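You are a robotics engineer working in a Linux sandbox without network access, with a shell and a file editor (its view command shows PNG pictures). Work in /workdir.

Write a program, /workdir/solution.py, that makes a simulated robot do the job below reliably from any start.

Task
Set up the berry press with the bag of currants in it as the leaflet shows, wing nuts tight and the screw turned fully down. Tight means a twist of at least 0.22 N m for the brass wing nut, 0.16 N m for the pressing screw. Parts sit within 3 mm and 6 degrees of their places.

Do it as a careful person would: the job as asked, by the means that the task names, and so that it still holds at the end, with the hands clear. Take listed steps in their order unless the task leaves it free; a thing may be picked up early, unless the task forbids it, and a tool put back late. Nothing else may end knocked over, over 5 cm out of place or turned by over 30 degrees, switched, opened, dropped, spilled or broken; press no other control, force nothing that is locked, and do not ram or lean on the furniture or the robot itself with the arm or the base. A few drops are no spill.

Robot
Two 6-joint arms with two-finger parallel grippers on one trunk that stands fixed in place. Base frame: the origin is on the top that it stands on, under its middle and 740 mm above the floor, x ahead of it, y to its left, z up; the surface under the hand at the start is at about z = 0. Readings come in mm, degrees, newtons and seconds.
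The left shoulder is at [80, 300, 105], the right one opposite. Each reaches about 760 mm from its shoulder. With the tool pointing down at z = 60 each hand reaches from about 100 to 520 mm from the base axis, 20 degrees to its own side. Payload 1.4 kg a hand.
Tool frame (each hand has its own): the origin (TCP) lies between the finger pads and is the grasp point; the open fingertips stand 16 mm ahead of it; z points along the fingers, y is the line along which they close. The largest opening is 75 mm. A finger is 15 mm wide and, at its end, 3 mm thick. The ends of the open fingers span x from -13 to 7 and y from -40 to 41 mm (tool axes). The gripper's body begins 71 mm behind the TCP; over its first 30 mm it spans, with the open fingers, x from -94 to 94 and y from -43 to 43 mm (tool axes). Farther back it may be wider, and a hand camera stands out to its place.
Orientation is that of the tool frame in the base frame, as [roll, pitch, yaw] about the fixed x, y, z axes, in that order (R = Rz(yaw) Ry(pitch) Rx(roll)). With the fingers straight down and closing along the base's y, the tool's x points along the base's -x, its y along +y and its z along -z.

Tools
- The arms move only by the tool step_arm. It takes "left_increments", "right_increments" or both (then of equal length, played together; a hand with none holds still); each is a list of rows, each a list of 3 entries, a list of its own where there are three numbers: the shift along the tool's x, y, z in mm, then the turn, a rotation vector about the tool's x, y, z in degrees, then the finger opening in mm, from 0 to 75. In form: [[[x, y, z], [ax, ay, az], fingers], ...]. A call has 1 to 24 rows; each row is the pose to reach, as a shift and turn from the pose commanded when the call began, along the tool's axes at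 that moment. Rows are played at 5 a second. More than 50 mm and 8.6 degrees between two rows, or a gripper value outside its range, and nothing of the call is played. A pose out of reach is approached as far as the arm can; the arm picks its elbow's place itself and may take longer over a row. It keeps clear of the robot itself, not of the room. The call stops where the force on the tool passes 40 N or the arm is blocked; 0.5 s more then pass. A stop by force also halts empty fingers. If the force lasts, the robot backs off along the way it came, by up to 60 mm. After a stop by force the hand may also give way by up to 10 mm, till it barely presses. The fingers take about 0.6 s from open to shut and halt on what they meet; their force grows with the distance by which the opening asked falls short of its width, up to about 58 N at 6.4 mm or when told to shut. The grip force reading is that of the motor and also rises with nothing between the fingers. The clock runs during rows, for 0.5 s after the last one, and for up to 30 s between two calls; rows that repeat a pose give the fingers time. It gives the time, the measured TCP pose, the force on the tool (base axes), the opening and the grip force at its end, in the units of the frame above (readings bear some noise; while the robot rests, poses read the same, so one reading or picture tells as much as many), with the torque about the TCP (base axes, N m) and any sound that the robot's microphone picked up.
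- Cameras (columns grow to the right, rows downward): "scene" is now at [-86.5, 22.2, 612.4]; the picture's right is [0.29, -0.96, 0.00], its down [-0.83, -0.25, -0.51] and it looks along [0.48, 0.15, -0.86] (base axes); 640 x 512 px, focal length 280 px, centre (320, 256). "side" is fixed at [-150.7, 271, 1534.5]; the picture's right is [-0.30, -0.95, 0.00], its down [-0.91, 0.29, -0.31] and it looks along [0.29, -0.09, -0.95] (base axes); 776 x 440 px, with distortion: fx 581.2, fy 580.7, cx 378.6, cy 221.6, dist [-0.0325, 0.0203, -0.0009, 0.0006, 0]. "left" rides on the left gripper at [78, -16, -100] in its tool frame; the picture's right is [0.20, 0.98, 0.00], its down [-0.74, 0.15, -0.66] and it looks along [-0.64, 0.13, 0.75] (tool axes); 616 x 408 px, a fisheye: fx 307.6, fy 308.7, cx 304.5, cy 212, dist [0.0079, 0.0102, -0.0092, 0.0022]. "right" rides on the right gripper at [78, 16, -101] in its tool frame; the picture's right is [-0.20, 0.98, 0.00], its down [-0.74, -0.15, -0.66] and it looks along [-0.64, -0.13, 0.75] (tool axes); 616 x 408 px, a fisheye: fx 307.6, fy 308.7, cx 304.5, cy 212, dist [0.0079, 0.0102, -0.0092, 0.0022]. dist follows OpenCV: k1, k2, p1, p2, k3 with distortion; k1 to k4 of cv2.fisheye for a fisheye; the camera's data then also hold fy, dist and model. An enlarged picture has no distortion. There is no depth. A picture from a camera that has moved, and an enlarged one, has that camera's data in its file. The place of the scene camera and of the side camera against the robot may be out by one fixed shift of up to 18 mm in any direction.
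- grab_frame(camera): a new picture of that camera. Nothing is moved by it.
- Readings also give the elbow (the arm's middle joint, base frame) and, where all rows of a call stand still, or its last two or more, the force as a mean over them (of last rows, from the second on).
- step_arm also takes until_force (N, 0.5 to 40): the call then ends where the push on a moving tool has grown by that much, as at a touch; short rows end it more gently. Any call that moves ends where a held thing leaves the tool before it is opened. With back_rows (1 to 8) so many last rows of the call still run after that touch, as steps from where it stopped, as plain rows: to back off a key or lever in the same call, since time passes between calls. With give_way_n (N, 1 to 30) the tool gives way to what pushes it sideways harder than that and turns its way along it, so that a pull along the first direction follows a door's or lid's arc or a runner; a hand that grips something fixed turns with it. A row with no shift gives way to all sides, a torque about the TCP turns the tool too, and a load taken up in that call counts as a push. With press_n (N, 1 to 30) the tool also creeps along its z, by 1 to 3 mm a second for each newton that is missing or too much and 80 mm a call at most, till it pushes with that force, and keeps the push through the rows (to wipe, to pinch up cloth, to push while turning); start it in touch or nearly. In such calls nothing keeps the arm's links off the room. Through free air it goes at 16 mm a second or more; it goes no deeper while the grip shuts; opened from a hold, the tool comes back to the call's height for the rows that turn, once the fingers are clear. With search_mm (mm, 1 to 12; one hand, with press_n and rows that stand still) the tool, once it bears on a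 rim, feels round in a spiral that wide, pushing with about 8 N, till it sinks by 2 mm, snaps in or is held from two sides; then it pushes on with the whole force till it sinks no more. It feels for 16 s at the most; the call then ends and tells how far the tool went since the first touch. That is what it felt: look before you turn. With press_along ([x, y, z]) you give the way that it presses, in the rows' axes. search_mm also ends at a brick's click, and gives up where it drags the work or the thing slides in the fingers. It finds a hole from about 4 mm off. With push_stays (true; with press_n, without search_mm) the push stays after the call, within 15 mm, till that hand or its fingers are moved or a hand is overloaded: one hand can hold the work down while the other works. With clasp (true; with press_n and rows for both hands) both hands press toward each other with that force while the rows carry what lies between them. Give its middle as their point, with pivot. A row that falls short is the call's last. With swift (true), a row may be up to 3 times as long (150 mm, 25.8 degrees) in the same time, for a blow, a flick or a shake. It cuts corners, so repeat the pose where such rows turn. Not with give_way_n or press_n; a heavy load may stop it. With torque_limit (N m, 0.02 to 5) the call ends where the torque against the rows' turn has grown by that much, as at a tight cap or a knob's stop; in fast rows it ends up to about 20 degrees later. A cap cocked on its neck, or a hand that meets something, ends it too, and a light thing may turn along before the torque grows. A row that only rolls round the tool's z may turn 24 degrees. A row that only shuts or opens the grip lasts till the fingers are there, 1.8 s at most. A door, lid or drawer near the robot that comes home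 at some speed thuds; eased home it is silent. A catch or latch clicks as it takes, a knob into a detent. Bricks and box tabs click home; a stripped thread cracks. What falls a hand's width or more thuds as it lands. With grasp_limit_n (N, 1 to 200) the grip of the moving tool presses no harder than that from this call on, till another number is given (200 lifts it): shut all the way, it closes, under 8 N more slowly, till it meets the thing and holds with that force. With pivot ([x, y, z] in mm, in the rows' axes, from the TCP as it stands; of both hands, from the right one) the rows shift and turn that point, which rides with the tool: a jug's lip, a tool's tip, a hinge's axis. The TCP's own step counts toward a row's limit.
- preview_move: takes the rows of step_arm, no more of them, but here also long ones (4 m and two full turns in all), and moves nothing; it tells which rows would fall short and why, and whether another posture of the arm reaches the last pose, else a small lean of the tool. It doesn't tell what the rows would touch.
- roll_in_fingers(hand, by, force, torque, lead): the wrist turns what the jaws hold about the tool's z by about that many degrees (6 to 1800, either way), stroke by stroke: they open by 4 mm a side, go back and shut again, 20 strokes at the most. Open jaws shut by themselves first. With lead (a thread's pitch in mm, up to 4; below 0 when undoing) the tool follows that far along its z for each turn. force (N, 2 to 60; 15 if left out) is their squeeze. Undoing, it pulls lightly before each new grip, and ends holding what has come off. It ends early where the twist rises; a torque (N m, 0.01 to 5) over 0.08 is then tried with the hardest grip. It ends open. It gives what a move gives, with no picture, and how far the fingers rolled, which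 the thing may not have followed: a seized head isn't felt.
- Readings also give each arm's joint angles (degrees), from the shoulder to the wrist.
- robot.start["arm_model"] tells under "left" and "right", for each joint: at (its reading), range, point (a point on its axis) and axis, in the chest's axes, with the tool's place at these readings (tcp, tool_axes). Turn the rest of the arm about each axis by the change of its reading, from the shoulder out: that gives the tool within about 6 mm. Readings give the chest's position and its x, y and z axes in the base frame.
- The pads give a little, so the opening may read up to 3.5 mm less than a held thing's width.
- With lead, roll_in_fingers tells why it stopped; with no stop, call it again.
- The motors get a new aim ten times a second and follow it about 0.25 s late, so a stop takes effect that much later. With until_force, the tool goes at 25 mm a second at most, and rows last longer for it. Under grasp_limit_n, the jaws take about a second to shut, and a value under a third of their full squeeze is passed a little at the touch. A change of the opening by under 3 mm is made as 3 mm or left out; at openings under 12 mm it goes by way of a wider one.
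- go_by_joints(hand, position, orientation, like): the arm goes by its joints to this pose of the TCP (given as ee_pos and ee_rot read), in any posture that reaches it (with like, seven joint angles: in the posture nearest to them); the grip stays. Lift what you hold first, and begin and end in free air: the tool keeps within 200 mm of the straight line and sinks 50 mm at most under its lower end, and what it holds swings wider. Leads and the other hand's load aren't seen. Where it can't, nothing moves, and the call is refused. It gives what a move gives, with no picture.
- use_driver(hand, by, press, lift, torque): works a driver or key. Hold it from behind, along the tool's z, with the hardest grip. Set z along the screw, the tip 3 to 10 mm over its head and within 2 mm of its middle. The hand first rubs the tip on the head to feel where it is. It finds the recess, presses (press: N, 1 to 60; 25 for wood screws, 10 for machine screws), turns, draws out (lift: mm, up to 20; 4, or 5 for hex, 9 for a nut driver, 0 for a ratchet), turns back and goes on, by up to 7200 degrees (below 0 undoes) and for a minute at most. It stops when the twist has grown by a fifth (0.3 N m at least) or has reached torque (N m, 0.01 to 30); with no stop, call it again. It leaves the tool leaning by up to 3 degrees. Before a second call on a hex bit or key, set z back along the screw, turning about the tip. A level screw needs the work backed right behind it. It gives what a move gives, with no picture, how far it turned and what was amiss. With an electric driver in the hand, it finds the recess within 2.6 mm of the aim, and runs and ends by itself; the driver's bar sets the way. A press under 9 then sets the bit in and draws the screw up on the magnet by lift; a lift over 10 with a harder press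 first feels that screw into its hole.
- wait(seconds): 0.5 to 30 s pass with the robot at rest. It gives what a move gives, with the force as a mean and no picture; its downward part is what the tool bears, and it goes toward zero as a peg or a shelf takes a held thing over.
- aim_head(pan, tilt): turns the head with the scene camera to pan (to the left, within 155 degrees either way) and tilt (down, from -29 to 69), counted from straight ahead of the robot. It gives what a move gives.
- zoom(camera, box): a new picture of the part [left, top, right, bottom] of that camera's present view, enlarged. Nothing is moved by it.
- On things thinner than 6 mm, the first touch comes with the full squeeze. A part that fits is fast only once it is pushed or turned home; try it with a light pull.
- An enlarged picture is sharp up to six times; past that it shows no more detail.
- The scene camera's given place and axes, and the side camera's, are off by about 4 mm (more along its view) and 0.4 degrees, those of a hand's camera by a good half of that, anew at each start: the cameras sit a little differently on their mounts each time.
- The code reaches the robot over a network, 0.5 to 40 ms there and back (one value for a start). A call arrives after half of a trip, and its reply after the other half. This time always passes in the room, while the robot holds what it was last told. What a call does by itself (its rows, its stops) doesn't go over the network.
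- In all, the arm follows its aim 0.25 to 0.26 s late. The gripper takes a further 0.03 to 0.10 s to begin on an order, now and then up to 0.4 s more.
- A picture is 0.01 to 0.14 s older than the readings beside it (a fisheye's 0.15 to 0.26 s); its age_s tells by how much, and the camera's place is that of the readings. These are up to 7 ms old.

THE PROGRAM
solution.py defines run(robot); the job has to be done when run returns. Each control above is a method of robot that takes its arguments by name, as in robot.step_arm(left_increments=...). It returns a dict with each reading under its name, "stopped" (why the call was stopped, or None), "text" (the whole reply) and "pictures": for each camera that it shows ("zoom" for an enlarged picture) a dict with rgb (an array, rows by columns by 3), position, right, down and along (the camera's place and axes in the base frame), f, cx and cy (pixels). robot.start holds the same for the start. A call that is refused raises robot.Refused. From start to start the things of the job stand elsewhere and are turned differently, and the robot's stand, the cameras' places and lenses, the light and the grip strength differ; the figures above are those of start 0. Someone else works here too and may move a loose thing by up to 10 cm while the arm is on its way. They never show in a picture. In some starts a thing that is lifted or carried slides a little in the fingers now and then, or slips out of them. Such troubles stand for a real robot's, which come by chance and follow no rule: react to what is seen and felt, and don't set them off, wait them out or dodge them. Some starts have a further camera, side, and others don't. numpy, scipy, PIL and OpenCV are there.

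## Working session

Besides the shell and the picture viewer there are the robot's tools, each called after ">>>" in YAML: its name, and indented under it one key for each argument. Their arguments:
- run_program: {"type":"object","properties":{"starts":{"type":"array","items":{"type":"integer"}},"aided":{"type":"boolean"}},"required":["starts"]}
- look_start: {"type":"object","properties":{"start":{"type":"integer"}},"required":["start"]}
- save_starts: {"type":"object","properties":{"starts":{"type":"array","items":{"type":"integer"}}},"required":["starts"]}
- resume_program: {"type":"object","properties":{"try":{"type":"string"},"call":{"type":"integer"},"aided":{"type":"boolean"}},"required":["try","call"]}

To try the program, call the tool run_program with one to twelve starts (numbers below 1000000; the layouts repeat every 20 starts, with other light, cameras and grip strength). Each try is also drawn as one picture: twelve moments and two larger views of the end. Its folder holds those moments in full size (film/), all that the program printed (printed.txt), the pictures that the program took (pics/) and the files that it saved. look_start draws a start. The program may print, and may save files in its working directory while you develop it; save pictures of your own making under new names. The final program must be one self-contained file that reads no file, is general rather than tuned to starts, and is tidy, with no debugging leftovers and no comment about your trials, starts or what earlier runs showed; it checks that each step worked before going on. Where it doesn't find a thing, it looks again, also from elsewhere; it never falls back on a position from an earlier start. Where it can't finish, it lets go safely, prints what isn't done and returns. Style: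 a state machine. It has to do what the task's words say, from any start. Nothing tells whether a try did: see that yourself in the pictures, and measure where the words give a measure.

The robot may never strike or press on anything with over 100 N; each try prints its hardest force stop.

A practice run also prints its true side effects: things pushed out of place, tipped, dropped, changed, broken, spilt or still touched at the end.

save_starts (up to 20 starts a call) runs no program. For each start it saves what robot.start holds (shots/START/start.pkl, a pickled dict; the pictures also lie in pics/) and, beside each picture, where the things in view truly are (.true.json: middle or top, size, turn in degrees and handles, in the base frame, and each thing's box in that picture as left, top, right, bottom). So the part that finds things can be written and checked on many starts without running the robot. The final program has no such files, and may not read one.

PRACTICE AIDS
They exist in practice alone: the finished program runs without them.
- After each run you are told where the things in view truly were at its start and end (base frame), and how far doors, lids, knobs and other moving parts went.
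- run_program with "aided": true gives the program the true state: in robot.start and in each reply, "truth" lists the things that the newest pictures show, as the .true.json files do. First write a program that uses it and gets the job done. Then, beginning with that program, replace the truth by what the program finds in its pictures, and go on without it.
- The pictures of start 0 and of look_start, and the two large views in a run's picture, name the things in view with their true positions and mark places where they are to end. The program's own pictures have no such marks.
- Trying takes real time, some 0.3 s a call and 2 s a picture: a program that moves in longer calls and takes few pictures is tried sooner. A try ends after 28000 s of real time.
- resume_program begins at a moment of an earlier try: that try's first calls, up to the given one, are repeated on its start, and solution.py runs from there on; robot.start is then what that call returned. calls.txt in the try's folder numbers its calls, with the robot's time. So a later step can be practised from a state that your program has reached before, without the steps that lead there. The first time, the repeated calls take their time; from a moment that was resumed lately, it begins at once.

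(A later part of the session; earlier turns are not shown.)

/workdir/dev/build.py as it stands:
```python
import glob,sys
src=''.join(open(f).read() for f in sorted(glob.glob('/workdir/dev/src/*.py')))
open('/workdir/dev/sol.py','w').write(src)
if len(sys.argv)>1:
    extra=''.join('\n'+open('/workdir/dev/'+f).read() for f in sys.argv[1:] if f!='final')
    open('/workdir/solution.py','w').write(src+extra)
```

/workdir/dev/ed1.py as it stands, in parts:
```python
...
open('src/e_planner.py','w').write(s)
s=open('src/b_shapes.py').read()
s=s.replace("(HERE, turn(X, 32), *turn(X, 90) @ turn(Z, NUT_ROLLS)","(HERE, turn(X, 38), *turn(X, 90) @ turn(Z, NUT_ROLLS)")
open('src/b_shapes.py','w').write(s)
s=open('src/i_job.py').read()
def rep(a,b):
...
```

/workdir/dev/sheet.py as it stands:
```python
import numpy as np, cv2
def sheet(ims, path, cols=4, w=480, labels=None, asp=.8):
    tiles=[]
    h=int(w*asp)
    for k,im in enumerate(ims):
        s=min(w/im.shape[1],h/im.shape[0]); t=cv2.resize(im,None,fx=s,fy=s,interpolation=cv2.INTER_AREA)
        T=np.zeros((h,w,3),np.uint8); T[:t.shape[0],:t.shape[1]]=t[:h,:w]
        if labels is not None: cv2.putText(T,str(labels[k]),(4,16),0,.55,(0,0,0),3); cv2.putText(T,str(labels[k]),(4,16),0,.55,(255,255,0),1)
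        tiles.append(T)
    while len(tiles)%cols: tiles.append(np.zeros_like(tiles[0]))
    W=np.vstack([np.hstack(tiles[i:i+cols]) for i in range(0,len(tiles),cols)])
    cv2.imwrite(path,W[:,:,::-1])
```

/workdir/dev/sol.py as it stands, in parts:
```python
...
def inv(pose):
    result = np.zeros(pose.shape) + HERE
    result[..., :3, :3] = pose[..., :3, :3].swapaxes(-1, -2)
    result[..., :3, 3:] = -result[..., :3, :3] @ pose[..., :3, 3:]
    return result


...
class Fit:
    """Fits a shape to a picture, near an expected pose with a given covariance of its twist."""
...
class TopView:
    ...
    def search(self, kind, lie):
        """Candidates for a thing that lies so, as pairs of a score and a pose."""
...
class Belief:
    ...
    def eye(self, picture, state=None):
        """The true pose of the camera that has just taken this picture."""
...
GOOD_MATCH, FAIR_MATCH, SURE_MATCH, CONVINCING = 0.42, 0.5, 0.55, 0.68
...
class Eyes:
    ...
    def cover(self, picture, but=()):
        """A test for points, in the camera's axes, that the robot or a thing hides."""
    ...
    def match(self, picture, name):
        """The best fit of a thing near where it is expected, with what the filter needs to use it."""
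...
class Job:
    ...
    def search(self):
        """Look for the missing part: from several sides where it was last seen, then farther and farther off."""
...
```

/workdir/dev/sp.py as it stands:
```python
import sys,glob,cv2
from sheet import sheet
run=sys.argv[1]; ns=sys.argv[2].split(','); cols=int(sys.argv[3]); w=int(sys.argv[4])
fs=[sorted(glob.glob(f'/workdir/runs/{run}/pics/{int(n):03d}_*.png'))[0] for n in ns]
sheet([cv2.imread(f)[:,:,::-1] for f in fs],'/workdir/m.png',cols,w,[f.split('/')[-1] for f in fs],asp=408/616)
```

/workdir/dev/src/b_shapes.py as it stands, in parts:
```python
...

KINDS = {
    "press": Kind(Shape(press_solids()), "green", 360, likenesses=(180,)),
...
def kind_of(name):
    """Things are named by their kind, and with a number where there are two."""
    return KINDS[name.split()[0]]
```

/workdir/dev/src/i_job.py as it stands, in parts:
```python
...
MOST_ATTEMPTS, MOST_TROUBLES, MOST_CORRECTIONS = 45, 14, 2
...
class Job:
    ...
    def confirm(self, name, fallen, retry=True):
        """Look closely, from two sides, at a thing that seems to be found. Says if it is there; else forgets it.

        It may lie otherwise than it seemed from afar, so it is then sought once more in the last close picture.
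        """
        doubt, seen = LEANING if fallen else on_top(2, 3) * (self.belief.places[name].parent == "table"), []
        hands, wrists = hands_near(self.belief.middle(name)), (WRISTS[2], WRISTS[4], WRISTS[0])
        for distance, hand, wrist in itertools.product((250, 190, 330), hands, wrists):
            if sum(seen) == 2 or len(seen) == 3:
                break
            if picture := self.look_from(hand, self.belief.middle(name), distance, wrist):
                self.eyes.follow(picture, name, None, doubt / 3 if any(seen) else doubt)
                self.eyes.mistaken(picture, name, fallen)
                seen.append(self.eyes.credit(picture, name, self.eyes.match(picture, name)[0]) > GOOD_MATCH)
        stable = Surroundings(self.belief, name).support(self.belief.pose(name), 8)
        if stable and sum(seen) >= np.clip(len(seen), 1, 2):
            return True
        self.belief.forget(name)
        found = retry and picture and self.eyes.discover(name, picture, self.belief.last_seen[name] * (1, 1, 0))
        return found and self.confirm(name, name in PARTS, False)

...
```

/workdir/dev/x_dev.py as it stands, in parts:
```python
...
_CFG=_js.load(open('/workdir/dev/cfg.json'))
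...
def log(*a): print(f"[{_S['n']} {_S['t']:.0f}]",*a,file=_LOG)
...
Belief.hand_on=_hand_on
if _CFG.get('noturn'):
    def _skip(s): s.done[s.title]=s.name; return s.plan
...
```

```bash
cd /workdir/dev && python3 - <<'E'
s=open('src/b_shapes.py').read()
print(repr(s[s.index('KINDS = {')-120:s.index('KINDS = {')]))
E
./cf call=305 noturn=1 stop=10 redrop=4 'drops={"nut":1}' && python3 build.py x_dev.py && cat cfg.json | cut -c1-600
```

```text
'\n                np.linspace(0, self.period, int(self.period * np.sin(np.radians(tilt)) / step) + 1, endpoint=False)]\n\n\n'
{"draw": 1, "stop": 10, "states": ["survey", "calibrate", "sweep", "plan", "approach", "grasp", "carry", "fit", "release", "hunt", "search", "check", "prepare_nut", "wind", "tighten_nut", "prepare_screw", "stir", "tighten_screw", "leave", "recover", "set_aside", "give_up", "finish", "audit", "shove", "set_down"], "keep": 0, "call": 305, "noturn": 1, "redrop": 4, "drops": {"nut": 1}}
```

>>> resume_program:
  try: "056_start121"
  call: 305

```text
start 121: the program ran to its end; ended at 4414 s after 1779 calls; force stops 0; side effects: none; picture: runs/061_start121/film.png
truly, at the start (base frame, mm): wooden drain grid middle [420.0, 304.0, 8.0], turned 31.0 degrees; stave basket half middle [144.0, 147.0, 45.0], turned 106.0 degrees; stave basket half middle [402.0, 134.0, 45.0], turned -75.0 degrees; brass-headed pin middle [223.0, -505.0, 47.0], turned -54.0 degrees; brass-headed pin middle [256.0, -550.0, 47.0], turned -54.0 degrees; tied bag of currants middle [443.0, -2.0, 37.0], turned 99.0 degrees; green pressing disc middle [216.0, -331.0, 14.0], turned -101.0 degrees; green yoke middle [412.0, -374.0, 9.0], turned -76.0 degrees; brass wing nut middle [184.0, -67.0, 11.0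], turned -86.0 degrees; brass wing nut middle [144.0, -160.0, 11.0], turned -130.0 degrees; pressing screw middle [208.0, -235.0, 11.0], turned 177.0 degrees; berry press leaflet middle [627.0, -193.0, 133.0], turned -92.0 degrees; pin holder middle [270.0, -505.0, 20.0], turned -54.0 degrees; must basin middle [640.0, 380.0, 43.0], turned -90.0 degrees
truly, at the end (base frame, mm): wooden drain grid middle [300.0, -101.0, 38.0], turned -90.0 degrees; stave basket half middle [301.0, -126.0, 81.0], turned 91.0 degrees; stave basket half middle [300.0, -74.0, 81.0], turned -89.0 degrees; brass-headed pin middle [373.0, -99.0, 94.0], turned 6.0 degrees; brass-headed pin middle [229.0, -101.0, 94.0], turned 47.0 degrees; tied bag of currants middle [299.0, -99.0, 83.0], turned 85.0 degrees; green pressing disc middle [300.0, -99.0, 112.0], turned -11.0 degrees; green yoke middle [300.0, -100.0, 153.0], turned 90.0 degrees; brass wing nut middle [300.0, 0.0, 180.0], turned 122.0 degrees; brass wing nut middle [212.0, -74.0, 10.0], turned 76.0 degrees; pressing screw middle [208.0, -235.0, 11.0], turned 177.0 degrees
left nut: the left arm was stopped: forced: held thing left
left nut: the left arm was stopped: forced: held thing left
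right nut: the nut is not to be seen
right nut: the nut is not to be seen
right nut: the nut is not to be seen
right nut: the nut is not to be seen
right nut: the nut is not to be seen
right nut: the nut is not to be seen
right nut: the nut is not to be seen
right nut: the nut is not to be seen
right nut: the nut is not to be seen
right nut: the nut is not to be seen
right nut: the nut is not to be seen
right nut: the nut is not to be seen
right nut: the nut is not to be seen
right nut: the nut is not to be seen
right nut: the nut is not to be seen
Not done: left nut, right nut, screw
done 9 {'left nut': 2, 'right nut': 15} {} sim 4414 wall 2979 calls 2084 rss 245
```

```bash
cd /workdir/dev && W=150 ./lg 061_start121 305 520 '  > |  >$| > ' | grep -v -E "\] *>|see . (press|half|pin|yoke)|sift|tint" | head -90
```

```text
[305 404] resumed /workdir/runs/056_start121/st/0305_404.50_approach.pkl 0.44721359549998335
[305 404] == approach | left nut nut 1 left lean 24 w21 cost 2.1 final True wall 0
[308 415] see l nut 1 OK q0.76 v0.97 inn 0.2 -1.4 -1.7 -0.2 -0.7 -1.2 | at 145.3 -159.5 0.0
[308 415] == grasp | left nut nut 1 wall 8
[310 416] see l nut 1 OK q0.76 v1.00 inn 1.8 -1.9 0.0 -0.5 -0.2 -0.7 | at 143.8 -159.4 0.0
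[312 418] see l nut 1 OK q0.73 v1.00 inn 0.5 -0.1 -0.6 0.3 -0.3 0.6 | at 143.8 -159.4 0.0
[314 419] see l nut 1 OK q0.74 v0.99 inn 0.3 -0.1 -0.4 0.2 -0.2 0.3 | at 143.7 -159.4 0.0
[317 422] see l nut 1 OK q0.68 v0.78 inn 1.5 0.6 -0.9 -0.5 -0.3 -0.7 | at 143.3 -159.8 22.9
[317 422] == carry | left nut nut 1 wall 17
[319 425] !! Trouble the left arm was stopped: forced: held thing left
[319 425] == recover | left nut nut 1 wall 19
[320 427] == hunt | left nut nut 1 wall 20
[320 427] == search | left nut nut 1 wall 20
[323 435] see s screw OK q0.59 v0.98 inn -1.0 -4.1 -0.2 0.0 -0.0 1.3 | at 202.0 -277.8 6.7
[323 435] see s nut 2 OK q0.81 v1.00 inn 1.0 -0.0 -2.0 0.3 1.5 -0.1 | press -115.7 33.7 -0.0 0.0 0.0 93.8
[323 435] discover s nut 1 167.5 -131.8 0.0 FOUND 140.6 -152.8 11.0 tilt 0 1s
[327 446] see r nut 1 OK q0.72 v1.01 inn 0.3 0.4 -0.5 -1.2 -0.5 -0.3 | at 140.5 -152.5 0.0
[329 448] see r nut 1 OK q0.74 v1.01 inn 0.9 -0.4 -0.6 -2.5 -0.3 -0.4 | at 140.7 -152.4 0.0
[329 448] == audit | left nut nut 1 wall 36
[331 451] == plan | left nut nut 1 wall 39
[333 459] == approach | left nut nut 1 left lean 24 w21 cost 2.0 final True wall 44
[336 468] see l nut 1 OK q0.77 v1.02 inn 0.7 -0.1 -1.0 -0.3 -0.6 -0.7 | at 140.6 -152.2 0.0
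[336 468] == grasp | left nut nut 1 wall 50
[338 470] see l nut 1 OK q0.72 v1.01 inn 2.2 -1.3 -1.0 0.3 -0.3 0.2 | at 139.3 -152.4 0.0
[340 471] see l nut 1 OK q0.73 v1.00 inn 0.3 -0.0 -0.3 0.2 -0.2 0.0 | at 139.3 -152.4 0.0
[342 472] see l nut 1 OK q0.76 v1.02 inn 0.0 -0.4 -2.0 0.3 0.0 0.4 | at 139.2 -152.3 0.0
[345 475] see l nut 1 OK q0.65 v0.78 inn 1.4 0.6 2.7 -0.2 1.3 -0.6 | at 139.0 -152.4 24.6
[345 475] == carry | left nut nut 1 wall 58
[347 480] !! Trouble the left arm was stopped: forced: held thing left
[347 480] == recover | left nut nut 1 wall 61
[348 482] == hunt | left nut nut 1 wall 62
[351 486] see l nut 1 NO q0.44 v0.97 inn -0.4 0.2 1.5 0.8 0.5 -17.2 | press 0.0 100.0 168.6 0.0 0.0 150.0
[351 486] == search | left nut nut 1 wall 66
[356 501] see r screw OK q0.48 v0.18 inn 1.8 0.1 1.5 -0.0 -1.2 -0.5 | at 200.8 -276.8 6.7
[356 501] see r nut 2 NO q0.11 v0.75 inn 0.4 -8.8 1.3 1.1 -1.1 -2.4 | press -115.7 33.8 -0.0 0.0 0.0 93.8
[356 501] discover r nut 1 278.4 -23.0 0.0 FOUND 225.6 -30.2 1.0 tilt 91 1s
[356 501] identify nut 2 NO
[358 505] see r nut 1 OK q0.84 v0.60 inn 3.0 -0.2 3.0 2.0 0.7 1.5 | press -66.8 61.4 4.3 71.7 -86.5 -102.8
[360 510] see r nut 1 OK q0.72 v0.96 inn 0.8 -2.2 -1.1 -3.3 0.4 -1.4 | press -66.8 61.1 4.3 71.1 -85.4 -103.1
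[360 510] == audit | left nut nut 1 wall 83
[362 513] == plan | left nut nut 1 wall 86
[362 513] == shove | left nut nut 1 wall 87
[367 531] see l nut 1 OK q0.73 v0.97 inn 0.8 6.1 -1.6 -1.8 0.9 -0.5 | press -67.5 59.0 8.2 71.3 -83.6 -103.5
[370 539] == hunt | left nut nut 1 wall 104
[370 539] == search | left nut nut 1 wall 104
[375 556] see r screw OK q0.48 v0.64 inn -4.8 3.0 -2.1 2.7 2.3 0.8 | at 205.8 -278.6 6.7
[375 556] discover r nut 1 207.7 -90.9 0.0 FOUND 179.0 -15.9 18.5 tilt 65 1s
[375 556] identify nut 2 NO
[377 559] see r nut 1 NO q0.45 v0.90 inn -0.1 -0.8 1.5 -1.2 -7.9 13.4 | at 189.0 -16.4 13.9
[379 564] see r nut 1 NO q0.35 v0.98 inn -14.2 10.8 -8.2 -2.4 -5.8 -7.9 | at 189.0 -16.4 13.9
[381 568] see r nut 1 NO q0.42 v0.96 inn -7.7 -4.1 -7.5 -17.1 -0.7 7.9 | at 189.0 -16.4 13.9
[381 568] discover r nut 1 179.0 -15.9 0.0 FOUND 184.1 -5.5 10.5 tilt 90 1s
[383 572] see r nut 1 OK q0.67 v1.00 inn 2.5 3.2 -0.0 -0.5 -2.0 -1.2 | at 191.2 -13.4 10.5
[385 577] see r nut 1 OK q0.59 v1.00 inn 0.6 -0.6 -0.4 2.8 -0.5 0.8 | at 191.1 -13.5 10.5
[385 577] == audit | left nut nut 1 wall 133
[387 579] == plan | left nut nut 1 wall 136
[389 588] == approach | left nut nut 1 left lean 0 w12 cost 7.3 final False wall 142
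[392 596] see l nut 1 OK q0.67 v0.93 inn -0.3 0.7 -0.1 -0.8 -0.9 -0.4 | at 191.0 -13.6 10.5
[392 596] == grasp | left nut nut 1 wall 147
[394 598] see l nut 1 OK q0.68 v0.66 inn -1.7 2.4 -0.6 6.4 4.3 -6.8 | at 193.1 -12.0 12.4
[396 599] see l nut 1 OK q0.67 v0.87 inn 0.2 -0.3 -0.1 3.5 1.7 -1.4 | at 193.4 -11.9 12.7
[398 600] see l nut 1 OK q0.64 v0.85 inn 1.4 -1.5 -0.4 2.6 1.0 -0.1 | at 193.3 -12.3 12.6
[401 603] see l nut 1 OK q0.69 v0.37 inn -0.9 2.4 -0.7 1.6 2.5 -4.3 | at 193.6 -12.4 36.8
[401 603] == carry | left nut nut 1 wall 155
[403 607] see l nut 1 OK q0.62 v0.38 inn -1.2 1.7 -0.2 -5.1 1.0 4.2 | at 169.8 59.5 31.0
[403 607] == set_down | left nut nut 1 wall 163
[405 609] see l nut 1 OK q0.62 v0.37 inn -0.6 0.7 0.3 -2.2 0.8 -1.7 | at 170.4 58.9 8.3
[405 609] == release | left nut nut 1 wall 166
[407 612] == hunt | left nut nut 1 wall 168
[407 612] == search | left nut nut 1 wall 168
[410 617] discover l nut 1 170.3 52.3 0.0 FOUND 172.4 57.5 11.0 tilt 0 1s
[410 617] identify nut 2 NO
[412 620] see l nut 1 OK q0.74 v1.00 inn 0.1 0.3 0.7 0.9 0.4 0.7 | at 172.7 57.6 0.0
[414 624] see l nut 1 OK q0.79 v0.99 inn -0.5 0.3 -0.5 1.4 0.7 -0.8 | at 172.5 57.7 0.0
[414 624] == audit | left nut nut 1 wall 178
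[416 626] == plan | left nut nut 1 wall 180
[416 626] == approach | left nut nut 1 left lean 24 w21 cost 3.0 final True wall 180
[418 631] see l nut 1 NO q0.04 v0.99 inn 5.2 -3.3 2.2 -6.8 -3.4 -4.5 | at 172.5 57.6 0.0
[418 631] == hunt | left nut nut 1 wall 184
[418 631] == search | left nut nut 1 wall 184
[421 636] discover l nut 1 172.5 57.6 0.0 FOUND 259.4 104.6 11.0 tilt 0 1s
[421 636] identify nut 2 q0.59 215.8 -78.7 11.0
[423 641] see l nut 1 OK q0.73 v1.01 inn 1.8 -0.4 -0.5 0.3 0.1 0.0 | at 260.2 104.7 -0.0
[426 648] see l nut 1 OK q0.78 v1.02 inn -1.5 1.1 1.4 1.2 -0.0 1.0 | at 259.7 104.9 0.0
[426 648] == audit | left nut nut 1 wall 198
[428 650] == plan | left nut nut 1 wall 200
[428 650] == approach | left nut nut 1 left lean 24 w21 cost 2.0 final True wall 202
[430 656] see l nut 1 OK q0.70 v1.01 inn 1.9 1.3 -0.4 0.3 0.4 -0.5 | at 261.2 105.9 -0.0
[430 656] == grasp | left nut nut 1 wall 206
[432 658] see l nut 1 OK q0.74 v1.00 inn -1.5 -0.3 1.1 0.5 0.3 0.4 | at 260.8 105.7 -0.0
```

```bash
cd /workdir/dev && W=150 ./lg 061_start121 432 700 | grep -v -E "\] *>|see . (press|half|pin|yoke|screw)|tint|wall.*grasp|== (grasp|carry|audit)|see . nut 1 OK" | head -56 | cut -c1-190
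```

```text
[439 666] == fit | left nut nut 1 wall 218
[446 673] == release | left nut nut 1 wall 226
[448 675] == check | left nut nut 1 wall 228
[449 675] == plan | left nut nut 1 wall 229
[449 675] == prepare_nut | left nut nut 1 wall 229
[449 675] == plan | right nut nut 1 wall 229
[449 675] == approach | right nut nut 2 left lean 48 w21 cost 11.7 final False wall 235
[451 684] see l nut 2 NO q0.33 v0.97 inn 3.9 7.3 -1.1 13.1 8.4 4.8 | press -82.9 20.6 0.0 0.0 0.0 -82.2
[451 684] == hunt | right nut nut 2 wall 240
[451 684] == search | right nut nut 2 wall 240
[456 701] discover r nut 2 216.6 -78.9 0.0 NO 0s
[459 708] sift 0.45 q0.67 t90 213 -71 11 | 0.45L q0.65 t90 213 -71 11 | 0.44L q0.64 t90 208 -70 21 | 0.45L q0.59 t90 213 -75 11
[459 708] sift 0.47L q0.69 t90 211 -71 15 | 0.46L q0.62 t90 217 -74 19 | 0.48L q0.60 t112 213 -74 18 | 0.47L q0.58 t112 211 -70 22
[459 708] discover s nut 2 216.6 -78.9 0.0 FOUND 207.8 -76.7 16.7 tilt 88 1s
[462 718] see r nut 2 NO | press -81.0 20.4 16.4 -55.1 -71.7 40.3
[465 724] see r nut 2 OK q0.66 v0.50 inn 0.7 12.5 -4.6 -5.9 1.5 0.0 | press -76.7 24.2 8.0 -59.8 -72.4 37.0
[467 727] see r nut 2 OK q0.65 v0.23 inn -0.9 -0.5 -2.2 3.0 2.2 4.8 | press -74.8 23.8 7.0 -61.1 -70.0 38.4
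[467 727] discover r nut 2 214.2 -72.5 0.0 NO 0s
[469 730] discover r nut 2 216.6 -78.9 0.0 NO 0s
[471 735] sift 0.35 q0.53 t90 209 -75 11 | 0.36 q0.53 t180 213 -71 11 | 0.34L q0.50 t0 221 -75 11 | 0.35L q0.49 t90 209 -75 11
[471 735] sift 0.42L q0.57 t90 206 -68 19 | 0.39L q0.54 t23 218 -75 14 | 0.41L q0.51 t90 213 -64 15 | 0.40L q0.45 t68 211 -68 18
[471 735] discover r nut 2 216.6 -78.9 0.0 FOUND 210.1 -69.6 17.0 tilt 94 1s
[474 743] see r nut 2 NO | press -87.3 19.1 17.7 -38.0 -101.0 -86.3
[477 750] see r nut 2 NO q0.46 v0.81 inn -4.1 -5.4 -8.6 -4.6 -8.2 19.3 | press -87.3 19.1 17.7 -38.0 -101.0 -86.3
[479 753] see r nut 2 OK q0.54 v0.46 inn 3.6 16.8 1.2 -11.3 -1.0 0.2 | press -82.2 20.8 31.8 -44.2 -93.4 -94.7
[479 753] discover r nut 2 216.7 -67.7 0.0 NO 0s
[485 769] sift 0.44 q0.60 t90 213 -71 11 | 0.44L q0.58 t90 213 -71 11 | 0.40L q0.59 t38 214 -63 25 | 0.39L q0.59 t38 219 -71 15
[485 769] sift 0.43L q0.60 t135 213 -67 21 | 0.42L q0.60 t90 211 -71 15 | 0.43L q0.55 t112 210 -69 18 | 0.43L q0.54 t90 213 -75 11
[485 769] discover l nut 2 216.6 -78.9 0.0 FOUND 213.4 -65.4 19.7 tilt 129 1s
[490 786] see r nut 2 NO | press -78.1 31.1 26.6 -21.8 -127.8 -11.4
[493 794] see r nut 2 NO q0.41 v0.69 inn -7.3 -8.9 -0.1 6.7 -2.7 -3.0 | press -78.1 31.1 26.6 -21.8 -127.8 -11.4
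[495 797] see r nut 2 NO q0.41 v0.29 inn -7.0 -4.8 2.0 -11.9 8.3 11.9 | press -78.1 31.1 26.6 -21.8 -127.8 -11.4
[495 797] discover r nut 2 213.4 -65.4 0.0 NO 0s
[497 799] discover r nut 2 170.0 -70.0 0.0 NO 0s
[500 806] sift 0.46 q0.78 t90 210 -72 11 | 0.44L q0.76 t90 206 -74 21 | 0.42L q0.73 t90 214 -72 11 | 0.42 q0.71 t90 214 -72 11
[500 806] discover s nut 2 190.0 0.0 0.0 FOUND 211.7 -73.9 10.5 tilt 90 1s
[503 816] see r nut 2 NO | press -77.4 22.0 10.5 76.6 -75.1 -96.8
[506 822] see r nut 2 OK q0.53 v0.70 inn -0.1 -1.3 0.3 -0.0 1.4 -3.0 | press -78.1 22.4 10.5 76.6 -75.0 -96.7
[508 825] see r nut 2 OK q0.45 v0.28 inn 0.6 1.3 -0.2 -1.2 -0.6 1.3 | press -77.8 22.2 10.5 76.6 -75.1 -96.8
[508 825] discover r nut 2 211.3 -73.6 0.0 NO 0s
[513 839] discover l nut 2 170.0 70.0 0.0 NO 0s
[516 846] see s holder OK q0.89 v1.00 inn 0.3 0.8 1.6 -0.2 -0.2 -0.0 | at 270.2 -503.7 0.0
[516 846] see s holder OK q0.88 v1.00 inn -1.6 -0.0 1.7 -0.1 -0.2 -0.1 | at 270.2 -503.6 0.0
[516 846] discover s nut 2 190.0 -300.0 0.0 NO 0s
[518 851] discover r nut 2 450.0 -180.0 0.0 NO 0s
[522 863] discover l nut 2 464.6 0.7 0.0 NO 0s
[526 875] discover r nut 2 464.6 -199.3 0.0 NO 0s
[528 880] discover s nut 2 490.0 0.0 0.0 NO 0s
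[530 886] discover l nut 2 450.0 180.0 0.0 NO 0s
[532 891] discover s nut 2 490.0 -300.0 0.0 NO 0s
[534 896] see r holder OK q0.66 v1.00 inn -1.8 -0.6 2.0 -0.3 0.3 -0.1 | at 270.1 -503.1 0.0
[534 896] see r holder OK q0.66 v1.00 inn -1.1 -0.6 1.3 -0.2 0.2 -0.1 | at 270.0 -503.0 0.0
[534 896] discover r nut 2 270.0 -440.0 0.0 NO 0s
[538 902] discover s nut 2 190.0 300.0 0.0 NO 0s
[540 907] see r holder OK q0.75 v0.96 inn 0.1 -1.1 -0.1 0.0 0.4 0.1 | at 269.6 -502.9 0.0
[540 907] see r holder OK q0.75 v0.96 inn -0.1 0.0 0.1 0.0 0.2 -0.0 | at 269.7 -503.0 0.0
```

```bash
cd /workdir/dev && grep -n "def discover" -A62 src/g_eyes.py 2>/dev/null || grep -n "def discover" -A62 src/*.py | sed 's/^src[^ ]*-\([0-9]*\)-/\1 /' | cut -c1-130
```

```text
228:    def discover(self, name, picture, point):
229-        """Look round a point for a missing thing, however it lies and whatever it lies on. Says if it was found."""
230-        kind, others = kind_of(name), Surroundings(self.belief, name)
231-        unlike = [other for other in self.belief.places if other == "press" or not kind.looks_like(kind_of(other))]
232-        view = self.top_view(picture, point, 180, but=unlike if kind.colour else ())
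233-
234-        def stable(pose):
235-            return others.support(pose, 14)
236-
237-        guesses = [Guess(score, pose, picture, level > 0) for rest, level in itertools.product(kind.rests, LEDGES)
238-                   for score, pose in view.search(kind, kind.lying(rest, level))]
239-        guesses = best_of(guesses, 20, stable, 0.6 * LIKELY)
240-        likely = best_of(guesses, 6, stable)
241-        good = self.sift(name, likely + [replace(guess, leaning=True) for guess in likely if not guess.leaning])
242-        if name != "holder" and all(guess.quality < CONVINCING for guess in good):
243-            spots = []
244-            for guess in guesses:
245-                spot = apply(guess.pose, [kind.shape.centre])[0]
246-                apart = all(norm(view.seen_at(spot, 0) - view.seen_at(other, 0)) > 40 for other, _ in spots)
247-                if apart and len(spots) < 2:
248-                    spots.append((spot, kind.bottom(guess.pose)))
249-            leaning = [Guess(*view.search_cell(kind, kind.lying(attitude, level), spot, 24)[0], picture, True)
250-                       for spot, level in spots for attitude in kind.attitudes]
251-            good += self.sift(name, best_of(leaning, 8, stable))
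252-        return self.adopt(name, good)
253-
254-    def identify_missing(self, views):
255-        for name in THINGS:
256-            if name in self.belief.missing and ("holder" in self.belief.places or not name.startswith("pin")):
257-                self.identify(name, views)
258-
259-    def take_stock(self, picture, point):
260-        """Measure the loose things round a point, forget those that have plainly gone, and look into the holder."""
261-        for name in THINGS[1:]:
262-            place = self.belief.places.get(name)
263-            if place and place.parent == "table" and norm(self.belief.middle(name) - point) < 250:
264-                seen = self.measure(picture, name, on_top(2, 2), SURE_MATCH)
265-                if not seen and self.tints(picture, name)[0] < LEAST_TINT / 2:
266-                    self.belief.forget(name)
267-                elif name == "holder":
268-                    self.look_into_holder(picture)
269-
270-    def choose(self, picture, name, parent, poses, sigmas, least=SURE_MATCH):
271-        """Place a thing at that one of the poses on its parent which the picture bears out best. Says if any is."""
272-        def quality(pose):
273-            self.belief.put(name, parent, pose, sigmas)
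274-            found = self.match(picture, name)[0]
275-            return found.quality if found else 0
276-
277-        self.belief.put(name, parent, max(poses, key=quality) if len(poses) > 1 else poses[0], sigmas)
278-        if not self.measure(picture, name, least=least) or self.tints(picture, name)[0] < LEAST_TINT:
279-            del self.belief.places[name]
280-        return name in self.belief.places
281-
282-    def look_into_holder(self, picture):
283-        """Find the pins in their holes, all the way down or not, and the screw if it stands in its own."""
284-        if not self.measure(picture, "holder", on_top(1, 1)):
285-            return
286-        pins = [name for name in self.belief.missing if name.startswith("pin")]
287-        taken = [self.belief.relative(name, "holder") for name in self.belief.places if name.startswith("pin")]
288-        for hole in PIN_HOLES:
289-            if pins and all(norm(pose[:2, 3] - hole[:2, 3]) > 10 for pose in taken):
290-                jammed = hole @ shift(z=np.arange(0, 36, 7))
```

```bash
cd /workdir/dev && grep -h -A14 "def credit" src/*.py; grep -h -A16 "def match" src/*.py; grep -h "GOOD_MATCH.*=\|in_view" src/*.py | cut -c1-140; python3 sp.py 061_start121 $(ls ../runs/061_start121/pics | grep png | sort -n | awk -F_ '$1>0{print $1}' | sed -n '58,69p' | tr '\n' ',' | sed 's/,$//') 4 400
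```

```text
    def credit(self, picture, name, found):
        """How well a fit bears a thing out: by its edges, by how much of it is in view, and by its colours."""
        tints = self.tints(picture, name, found.pose) if found else [0]
        if tints[0] > LEAST_TINT:
            flaws = 0.6 * max(0.6 - found.in_view, 0) + 0.06 * (tints[-1] < LEAST_TINT)
            return found.quality / kind_of(name).clarity - flaws
        return 0

    def absorb(self, found, pose, slopes, noise):
        noise = noise + np.linalg.inv(found.information + 1e-4 * np.eye(6))
        self.belief.observe(slopes, untwist(inv(pose) @ found.pose), noise)

    def measure(self, picture, name, doubt=None, least=GOOD_MATCH):
        """Refine a thing's place from a picture. With doubt, it may have moved that much. Says if it was seen."""
        before = self.belief.covariance.copy()
    def match(self, picture, name):
        """The best fit of a thing near where it is expected, with what the filter needs to use it."""
        pose, slopes = self.belief.linearise(
            lambda state: inv(self.belief.eye(picture, state)) @ self.belief.pose(name, state))
        shape = kind_of(name).shape
        noise = model_noise(shape, pose)
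        covariance = slopes @ self.belief.covariance @ slopes.T + noise
        found = Fit(picture, shape, pose, covariance, self.cover(picture, [name])).best()
        if found and name == "disc" and self.only_rim(self.belief.eye(picture) @ found.pose):
            found = None
        if found and not kind_of(name).period:
            found.information[5] = found.information[:, 5] = 0
        return found, pose, slopes, noise

    def only_rim(self, pose):
        """Whether a fit takes the basket's rim for the edge of the disc, which can't lie flat in the mouth."""
        if "press" not in self.belief.places or self.belief.places["disc"].parent in SIDE:
    in_view: float
GOOD_MATCH, FAIR_MATCH, SURE_MATCH, CONVINCING = 0.42, 0.5, 0.55, 0.68
            flaws = 0.6 * max(0.6 - found.in_view, 0) + 0.06 * (tints[-1] < LEAST_TINT)
        for sigmas, handicap, in_view in ((np.zeros(6) if doubt is None else doubt, 0, 0), (most, 0.06, 0.15)):
            quality = match[0].quality - handicap if match[0] and match[0].in_view > in_view else 0
```

View /workdir/m.png

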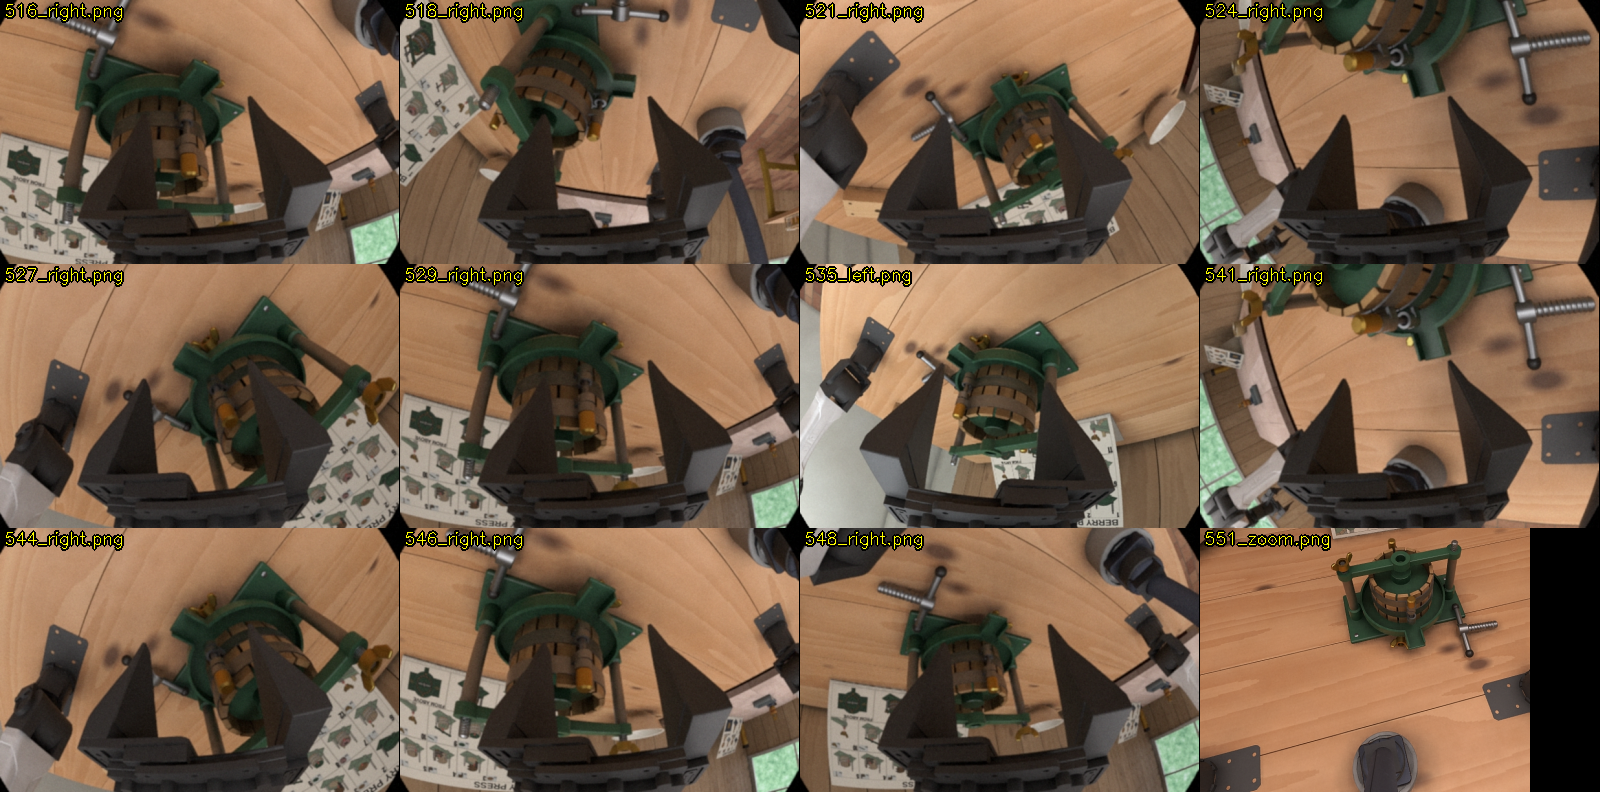

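```bash
cd /workdir/dev && grep -h -A34 "^class Fit" src/*.py | cut -c1-130; grep -h -A22 "def best(self" src/*.py | cut -c1-130; grep -h -A17 "def tints" src/*.py | cut -c1-130
```

```text
class Fit:
    """Fits a shape to a picture, near an expected pose with a given covariance of its twist."""

    def __init__(self, picture, shape, pose, covariance, covered):
        self.picture, self.shape, self.pose, self.covered = picture, shape, pose, covered
        self.covariance = covariance + 1e-6 * np.eye(6)
        distance = norm(apply(pose, [shape.centre]))[0]
        self.spacing = max(2.5 * distance / picture.focal[0], shape.radius / 45)
        self.edge_count = max(len(outline(shape, pose, self.spacing)[0]), 1)
        self.expected = self.trace(pose)

    def trace(self, pose):
        """The visible edge points, their pixels, their outward normals in the picture, and which are contours."""
        points, tangents, contours = outline(self.shape, pose, self.spacing)
        seen = apply(pose, points)
        pixels = self.picture.project(seen)
        keep = self.picture.shows(pixels) & (seen[:, 2] > 15)
        keep[keep] = ~self.covered(seen[keep])
        along = self.picture.project(apply(pose, (points + 0.05 * tangents)[keep])) - pixels[keep]
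        return points[keep], pixels[keep], along[:, ::-1] * (-1, 1) / (norm(along)[:, None] + 1e-12), contours[keep]

    def guesses(self):
        """The best twists on a lattice over the ways in which the body's picture is uncertain."""
        points, pixels, normals, _ = self.expected
        if len(points) < 12:
            return []
        some = slice(None, None, len(points) // 150 + 1)
        points, pixels, normals = points[some], pixels[some], normals[some]
        root = np.linalg.cholesky(self.covariance)
        motion = self.picture.motion(self.pose, points) @ root
        _, spreads, modes = np.linalg.svd(np.einsum("ni,nij->nj", normals, motion) / np.sqrt(len(points)), False)
        if spreads[0] < 1:
            return [np.zeros(6)]
        step = 1.5
        while np.prod(2 * np.round(3.2 * spreads / step) + 1) > 30000:
    def best(self):
        matches = filter(None, map(self.refine, self.guesses()))
        return max(matches, key=lambda match: match.quality, default=None)


def colour_maps(rgb):
    """How much each pixel has of each colour, judged against the wood of the table."""
    red, green, blue = np.moveaxis(np.log(cv2.blur(rgb, (3, 3)) + np.float32(8)), -1, 0)
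    tints = np.stack([green - red, blue - green, (red + green + blue) / 3])
    wood = (abs(tints[:2] + 0.3) < 0.2).all(0)
    if wood.any():
        wood &= tints[2] >= np.percentile(tints[2][wood], 40)
        tints -= np.median(tints[:, wood], 1)[:, None, None]
    greener, bluer, lighter = tints
    excess = (greener - 0.35, np.minimum(bluer - greener, bluer) - 0.14, -bluer - 0.33,
              np.minimum(-lighter - 0.3, 0.22 - greener),
              np.minimum.reduce([-lighter - 0.1, greener + bluer - 0.08, 0.4 - greener]),
              np.minimum.reduce([greener - 0.12, bluer - 0.1, lighter + 0.4]))
    return np.clip(0.5 + 6 * np.stack(excess), 0, 1)


@cache
def template(shape, bearing, height):
    def tints(self, picture, name, pose=None):
        """How much a thing shows of each of its colours, the most telling first; NaN if too little of it is in view."""
        kind = kind_of(name)
        pose = inv(self.belief.eye(picture)) @ self.belief.pose(name) if pose is None else pose
        surface = kind.shape.cloud(kind.shape.radius / 16)
        points, colours = apply(pose, surface), kind.colours(surface)
        pixels = picture.project(points)
        seen = picture.shows(pixels) & ~self.cover(picture, [name])(points) & ~hidden(points, [(kind.shape, pose)])
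        columns, rows = pixels[seen].round().astype(int).T
        shares = [picture.colours[colour, rows, columns][colours[seen] == colour] for colour in np.unique(colours)]
        return [share.mean() for share in shares if len(share) >= 12] or [np.nan] if kind.colour else [1]

    def credit(self, picture, name, found):
        """How well a fit bears a thing out: by its edges, by how much of it is in view, and by its colours."""
        tints = self.tints(picture, name, found.pose) if found else [0]
        if tints[0] > LEAST_TINT:
            flaws = 0.6 * max(0.6 - found.in_view, 0) + 0.06 * (tints[-1] < LEAST_TINT)
            return found.quality / kind_of(name).clarity - flaws
```

```bash
cd /workdir/dev && python3 - <<'E'
import glob
f=[x for x in glob.glob('src/*.py') if 'def credit' in open(x).read()][0]
s=open(f).read()
s=s.replace('''    def credit(self, picture, name, found):
''','''    def in_view(self, picture, name):
        """The share of a thing's edges that a picture should show."""
        pose = inv(self.belief.eye(picture)) @ self.belief.pose(name)
        fit = Fit(picture, kind_of(name).shape, pose, np.zeros((6, 6)), self.cover(picture, [name]))
        return len(fit.expected[0]) / fit.edge_count

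    def credit(self, picture, name, found):
''')
open(f,'w').write(s)
s=open('src/i_job.py').read()
a='''                seen.append(self.eyes.credit(picture, name, self.eyes.match(picture, name)[0]) > GOOD_MATCH)
'''
assert a in s
s=s.replace(a,'''                there = self.eyes.credit(picture, name, self.eyes.match(picture, name)[0]) > GOOD_MATCH
                if there or self.eyes.in_view(picture, name) > 0.45:
                    seen.append(there)
''')
open('src/i_job.py','w').write(s)
s=open('x_dev.py').read()
if 'maxtr' not in s:
    s=s.replace("if _CFG.get('noturn'):","MOST_TROUBLES=_CFG.get('maxtr',MOST_TROUBLES)\nif _CFG.get('noturn'):"); open('x_dev.py','w').write(s)
    s=open('cf').read().replace("'redrop')","'redrop','maxtr')"); open('cf','w').write(s)
E
ls ../runs/061_start121/st | grep -E "^04(49|51)"; ./cf call=451 noturn=1 stop=10 maxtr=4 && python3 build.py x_dev.py
```

```text
0449_675.30_plan.pkl
0451_684.20_hunt.pkl
```

```bash
cd /workdir/runs/061_start121; grep -n -E " 68[3-5]\.[0-9] s" calls.txt | head
```

```text
450:450 684.2 s step_arm
451:451 684.2 s grab_frame
```

>>> resume_program:
  try: "061_start121"
  call: 451

```text
start 121: the program ran to its end; ended at 949 s after 99 calls; force stops 2, the hardest at 59 N; side effects: none; picture: runs/062_start121/film.png
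truly, at the start (base frame, mm): wooden drain grid middle [420.0, 304.0, 8.0], turned 31.0 degrees; stave basket half middle [144.0, 147.0, 45.0], turned 106.0 degrees; stave basket half middle [402.0, 134.0, 45.0], turned -75.0 degrees; brass-headed pin middle [223.0, -505.0, 47.0], turned -54.0 degrees; brass-headed pin middle [256.0, -550.0, 47.0], turned -54.0 degrees; tied bag of currants middle [443.0, -2.0, 37.0], turned 99.0 degrees; green pressing disc middle [216.0, -331.0, 14.0], turned -101.0 degrees; green yoke middle [412.0, -374.0, 9.0], turned -76.0 degrees; brass wing nut middle [184.0, -67.0, 11.0], turned -86.0 degrees; brass wing nut middle [144.0, -160.0, 11.0], turned -130.0 degrees; pressing screw middle [208.0, -235.0, 11.0], turned 177.0 degrees; berry press leaflet middle [627.0, -193.0, 133.0], turned -92.0 degrees; pin holder middle [270.0, -505.0, 20.0], turned -54.0 degrees; must basin middle [640.0, 380.0, 43.0], turned -90.0 degrees
truly, at the end (base frame, mm): stave basket half middle [301.0, -126.0, 81.0], turned 91.0 degrees; stave basket half middle [300.0, -74.0, 81.0], turned -89.0 degrees; brass-headed pin middle [373.0, -98.0, 94.0], turned 6.0 degrees; brass-headed pin middle [229.0, -101.0, 94.0], turned 47.0 degrees; green pressing disc middle [301.0, -99.0, 112.0], turned -11.0 degrees; green yoke middle [300.0, -100.0, 153.0], turned 90.0 degrees; brass wing nut middle [300.0, 0.0, 180.0], turned 141.0 degrees; brass wing nut middle [212.0, -74.0, 10.0], turned 76.0 degrees; pressing screw middle [208.0, -235.0, 11.0], turned 177.0 degrees
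right nut: the right arm was stopped: stopped in row 3 (right hand): the force on the tool passed its limit at 59 N (the readings are from after the stop); the commanded pose is now the measured one
right nut: no hand can take the nut to its place
right nut: no hand can take the nut to its place
right nut: the right arm was stopped: stopped in row 4 (right hand): the force on the tool passed its limit at 55 N (the readings are from after the stop); the commanded pose is now the measured one
right nut: no hand can take the nut to its place
Not done: left nut, right nut, screw
done 9 {'left nut': 2, 'right nut': 5} {} sim 949 wall 232 calls 550 rss 220
```

```bash
cd /workdir/dev && W=170 ./lg 062_start121 451 500 | grep -v -E "sift|tint|see . (half|pin|yoke|screw)" | tail -32 | cut -c1-175; grep -h -A42 "^def plan_shove" src/*.py
```

```text
[478 765] >r 24r 511.3 155.0 -385.3 | 84.5 33.9 155.0 g44 @ 280.6 -259.2 146.8 F 2.2 0.2 1.4 M 0.07 -0.02 0.08 gap 43.9 0.0 
[479 769] >r 18r -116.7 176.8 62.2 | -20.5 1.4 -43.5 g44 @ 209.1 -69.2 61.3 F -5.8 3.0 16.5 M 0.19 -0.41 0.02 gap 43.9 0.1 
[480 769] see r nut 2 OK q0.67 v0.15 inn 1.1 1.0 -2.7 0.5 2.1 -2.4 | press -75.5 22.3 10.5 78.6 -71.0 -93.6
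[480 769] == grasp | right nut nut 2 wall 68
[481 770] >r 4r 3.0 0.0 23.1 | -0.1 0.0 -1.1 g44 @ 208.8 -69.4 61.0 F -5.3 -2.4 17.2 M 0.29 -0.31 0.01 gap 43.7 0.0 STOP 3 (right hand): the force on the tool passed its 
[481 770] !! Trouble the right arm was stopped: STOP 3 (right hand): the force on the tool passed its limit at 59 N (the readings are from after the stop); the commanded 
[481 770] == recover | right nut nut 2 wall 68
[482 771] >r 1r 0.0 0.0 0.0 g64 @ 200.5 -71.7 60.9 F -9.8 1.5 19.0 M 0.28 -0.64 0.21 gap 63.2 0.0 
[483 773] >r 4r -0.7 -2.2 -14.8 g64 @ 205.3 -69.8 69.1 F -0.7 -0.6 -3.1 M 0.03 0.04 -0.01 gap 63.7 0.1 
[484 778] >r 24r 477.7 34.8 -175.7 | 45.4 5.6 127.7 g64 @ 296.4 -549.3 223.3 F -1.9 1.7 -0.8 M 0.04 0.06 -0.04 gap 63.7 0.0 
[485 782] >r 14r 358.8 -378.1 -116.4 | 50.2 5.0 78.7 g64 @ -213.9 -696.8 177.9 F 2.1 4.1 -2.2 M 0.06 0.00 0.03 gap 63.7 0.0 
[486 782] see s nut 2 OK q0.71 v0.83 inn 1.2 -5.5 -1.1 -0.0 0.7 -1.2 | press -77.0 23.3 10.5 78.8 -70.6 -93.3
[486 782] == plan | right nut nut 2 wall 79
[486 782] == shove | right nut nut 2 wall 83
[486 782] !! Trouble no hand can take the nut to its place
[486 782] == recover | right nut nut 2 wall 84
[486 782] == hunt | right nut nut 2 wall 84
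[486 782] == search | right nut nut 2 wall 84
[487 792] >r 24r 500.4 27.0 -409.1 | -82.0 15.0 -141.4 g64 @ 180.3 -180.6 172.9 F 2.4 0.4 1.7 M 0.01 -0.02 0.00 gap 63.7 0.1 
[488 793] >r 2r 20.0 20.3 0.3 | -2.8 1.9 -7.1 g64 @ 151.2 -175.6 167.2 F 0.8 -0.4 0.3 M 0.05 0.03 0.02 gap 63.7 0.0 
[489 794] >r 1r 0.0 0.0 0.0 g75 @ 151.5 -176.4 167.9 F 0.9 1.0 1.2 M 0.02 0.02 0.01 gap 74.9 0.1 
[490 794] discover r nut 2 211.8 -73.6 0.0 NO 0s
[491 800] >r 24r 563.8 -140.3 -227.2 | 82.1 -14.0 144.3 g75 @ -173.9 -706.1 188.4 F 3.1 3.9 -1.4 M -0.02 -0.02 -0.03 gap 74.9 0.1 
[492 800] >r 2r -4.4 -44.5 6.6 | 3.5 -0.6 3.9 g75 @ -217.4 -691.8 185.7 F 2.0 3.2 -1.7 M -0.01 -0.03 -0.02 gap 74.9 0.1 
[493 800] discover s nut 2 211.8 -73.6 0.0 FOUND 212.9 -74.1 8.4 tilt 89 0s
[494 807] >r 24r 487.5 227.0 -428.6 | 70.7 46.2 157.8 g75 @ 343.5 -289.6 193.6 F 3.9 0.5 2.3 M 0.07 0.01 0.02 gap 74.9 0.0 
[495 810] >r 12r -89.4 190.0 -79.9 | 3.5 -22.9 -81.5 g75 @ 187.1 -128.3 181.6 F 1.8 1.7 2.2 M 0.04 0.04 0.06 gap 74.9 0.0 
[496 810] see r nut 2 OK q0.82 v0.18 inn -1.3 -1.7 1.4 1.3 -0.3 -1.1 | press -76.9 22.9 9.7 78.3 -70.8 -96.3
[497 815] >r 24r -49.0 34.4 44.5 | -17.8 -10.9 176.9 g75 @ 151.9 -124.4 116.7 F 2.5 -0.2 0.9 M 0.01 -0.03 0.03 gap 74.9 0.1 
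[498 816] >r 3r 0.5 0.9 2.0 | 0.7 1.8 15.2 g75 @ 153.4 -123.3 115.4 F 0.5 1.2 1.5 M 0.02 -0.04 0.01 gap 74.9 0.0 
[499 816] see r nut 2 OK q0.51 v0.69 inn -0.3 -1.8 1.0 -0.0 0.2 -1.8 | press -77.2 23.8 8.0 78.5 -70.8 -96.7
[500 820] >r 12r -24.3 12.2 -0.6 | 12.5 3.5 -85.3 g75 @ 177.5 -127.0 120.2 F -0.6 -0.5 -2.3 M 0.04 -0.01 -0.04 gap 74.9 0.1 
def plan_shove(belief, name, attempt):
    """A hand, and the poses of its tool, with which the shut fingers push a thing toward more room. Else None."""
    pose, spots = belief.pose(name), free_spots(belief, name, HERE)[:, :3, 3]
    loose = [part for part in PARTS if part in belief.places and belief.places[part].parent == "table"]
    others, fixed = Surroundings(belief, name), Surroundings(belief, name, loose)
    points = apply(pose, kind_of(name).shape.cloud(4))
    middle, tracks, costs, random = points.mean(0), [], [], np.random.default_rng(attempt)
    for way, length in itertools.product(turn(Z, np.arange(0, 360, 15))[:, :3, :3], (45, 75, 110)):
        slid = shift(*np.outer(way[:, 0], np.linspace(15, length, 6))) @ pose
        if fixed.near(slid, 5).any():
            continue
        crowding = 60 * others.near(slid, 8).mean() + 8 * others.near(slid, 25).mean() + random.uniform(0, 2)
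        crowding += sum(others.near(slid[-1], distance).any() for distance in (8, 25, 45))
        local = (points - middle) @ way
        along = local[abs(local[:, 1]) < 8, 0].min() - 18 + np.array([0, 0, 0, 0.5, 1]) * (length + 12)
        remoteness = norm((spots - middle - length * way[:, 0])[:, :2]).min(initial=300)
        for height in (points[:, 2].min() + 5, max(middle[2] - 5, 5)):
            tracks.append((*middle[:2], height) + np.outer(along, way[:, 0]) + np.outer((45, 22, 0, 0, 0), (0, 0, 1)))
            costs.append(remoteness / 25 + crowding + height / 60)
    if not tracks:
        return None
    leans = [Grasp(HERE, lean, 0, 0).tool for lean in (-20, 8, 30, 50)]
    leans = (turn(Z, np.arange(0, 360, 30))[:, None] @ leans).reshape(-1, 1, 4, 4)
    tools, options = (shift(*np.moveaxis(tracks, -1, 0))[:, None] @ leans).reshape(-1, 5, 4, 4), []
    for hand in SIDE:
        joints = belief.joints_for(hand, tools)
        totals = joint_cost(joints) + np.repeat(costs, len(leans))
        whole, firm = Room(belief, hand), Room(belief, hand, loose)
        for rows in np.array_split(np.argsort(totals)[:np.isfinite(totals).sum()], 24):
            for room, leg, count in ((whole, [2, 2], 1), (whole, [2, 0], 3), (firm, [2, 3], 6), (firm, [3, 4], 4)):
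                rows = rows[room.along(joints[rows][:, leg], count, 0, None) > 1] if len(rows) else rows
            if len(rows):
                options.append((totals[rows[0]], hand, tools[rows[0]]))
                break
    return min(options, key=lambda option: option[0])[1:] if options else None


def viewpoint(belief, hand, point, distance, wrist):
    """Joints, near to these two wrist angles, from which a hand's camera looks down at a point. Else None."""
    bearing, lean, roll, far = np.array(list(itertools.product(
        range(0, 360, 15), range(0, 71, 10), range(-120, 121, 20), (distance, 1.25 * distance)))).T
    aims = camera_mount(hand) + np.outer(far, (-0.41, 0, 0.91))
    tools = shift(*point) @ turn(Z, bearing) @ turn(Y, -lean) @ DOWN @ turn(Z, roll) @ shift(*-aims.T)
```

```bash
cd /workdir/dev && ./cf call=374 noturn=1 stop=10 maxtr=10 redrop=3 'drops={"nut":1}' 'droprows=[8,20]' && python3 build.py x_dev.py; cat > nr.py <<'E'
import sys,re
for l in open(f'/workdir/runs/{sys.argv[1]}/log.txt'):
    l=re.sub(r'\s+',' ',l)
    if re.search('== (approach|shove|set_aside|check)|Trouble|FOUND|Traceback|STOP|passed its',l): print(re.sub(r' wall \d+|\| (left|right) nut|cost \S+ ','',l)[:95])
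E
```

```text
(no output)
```

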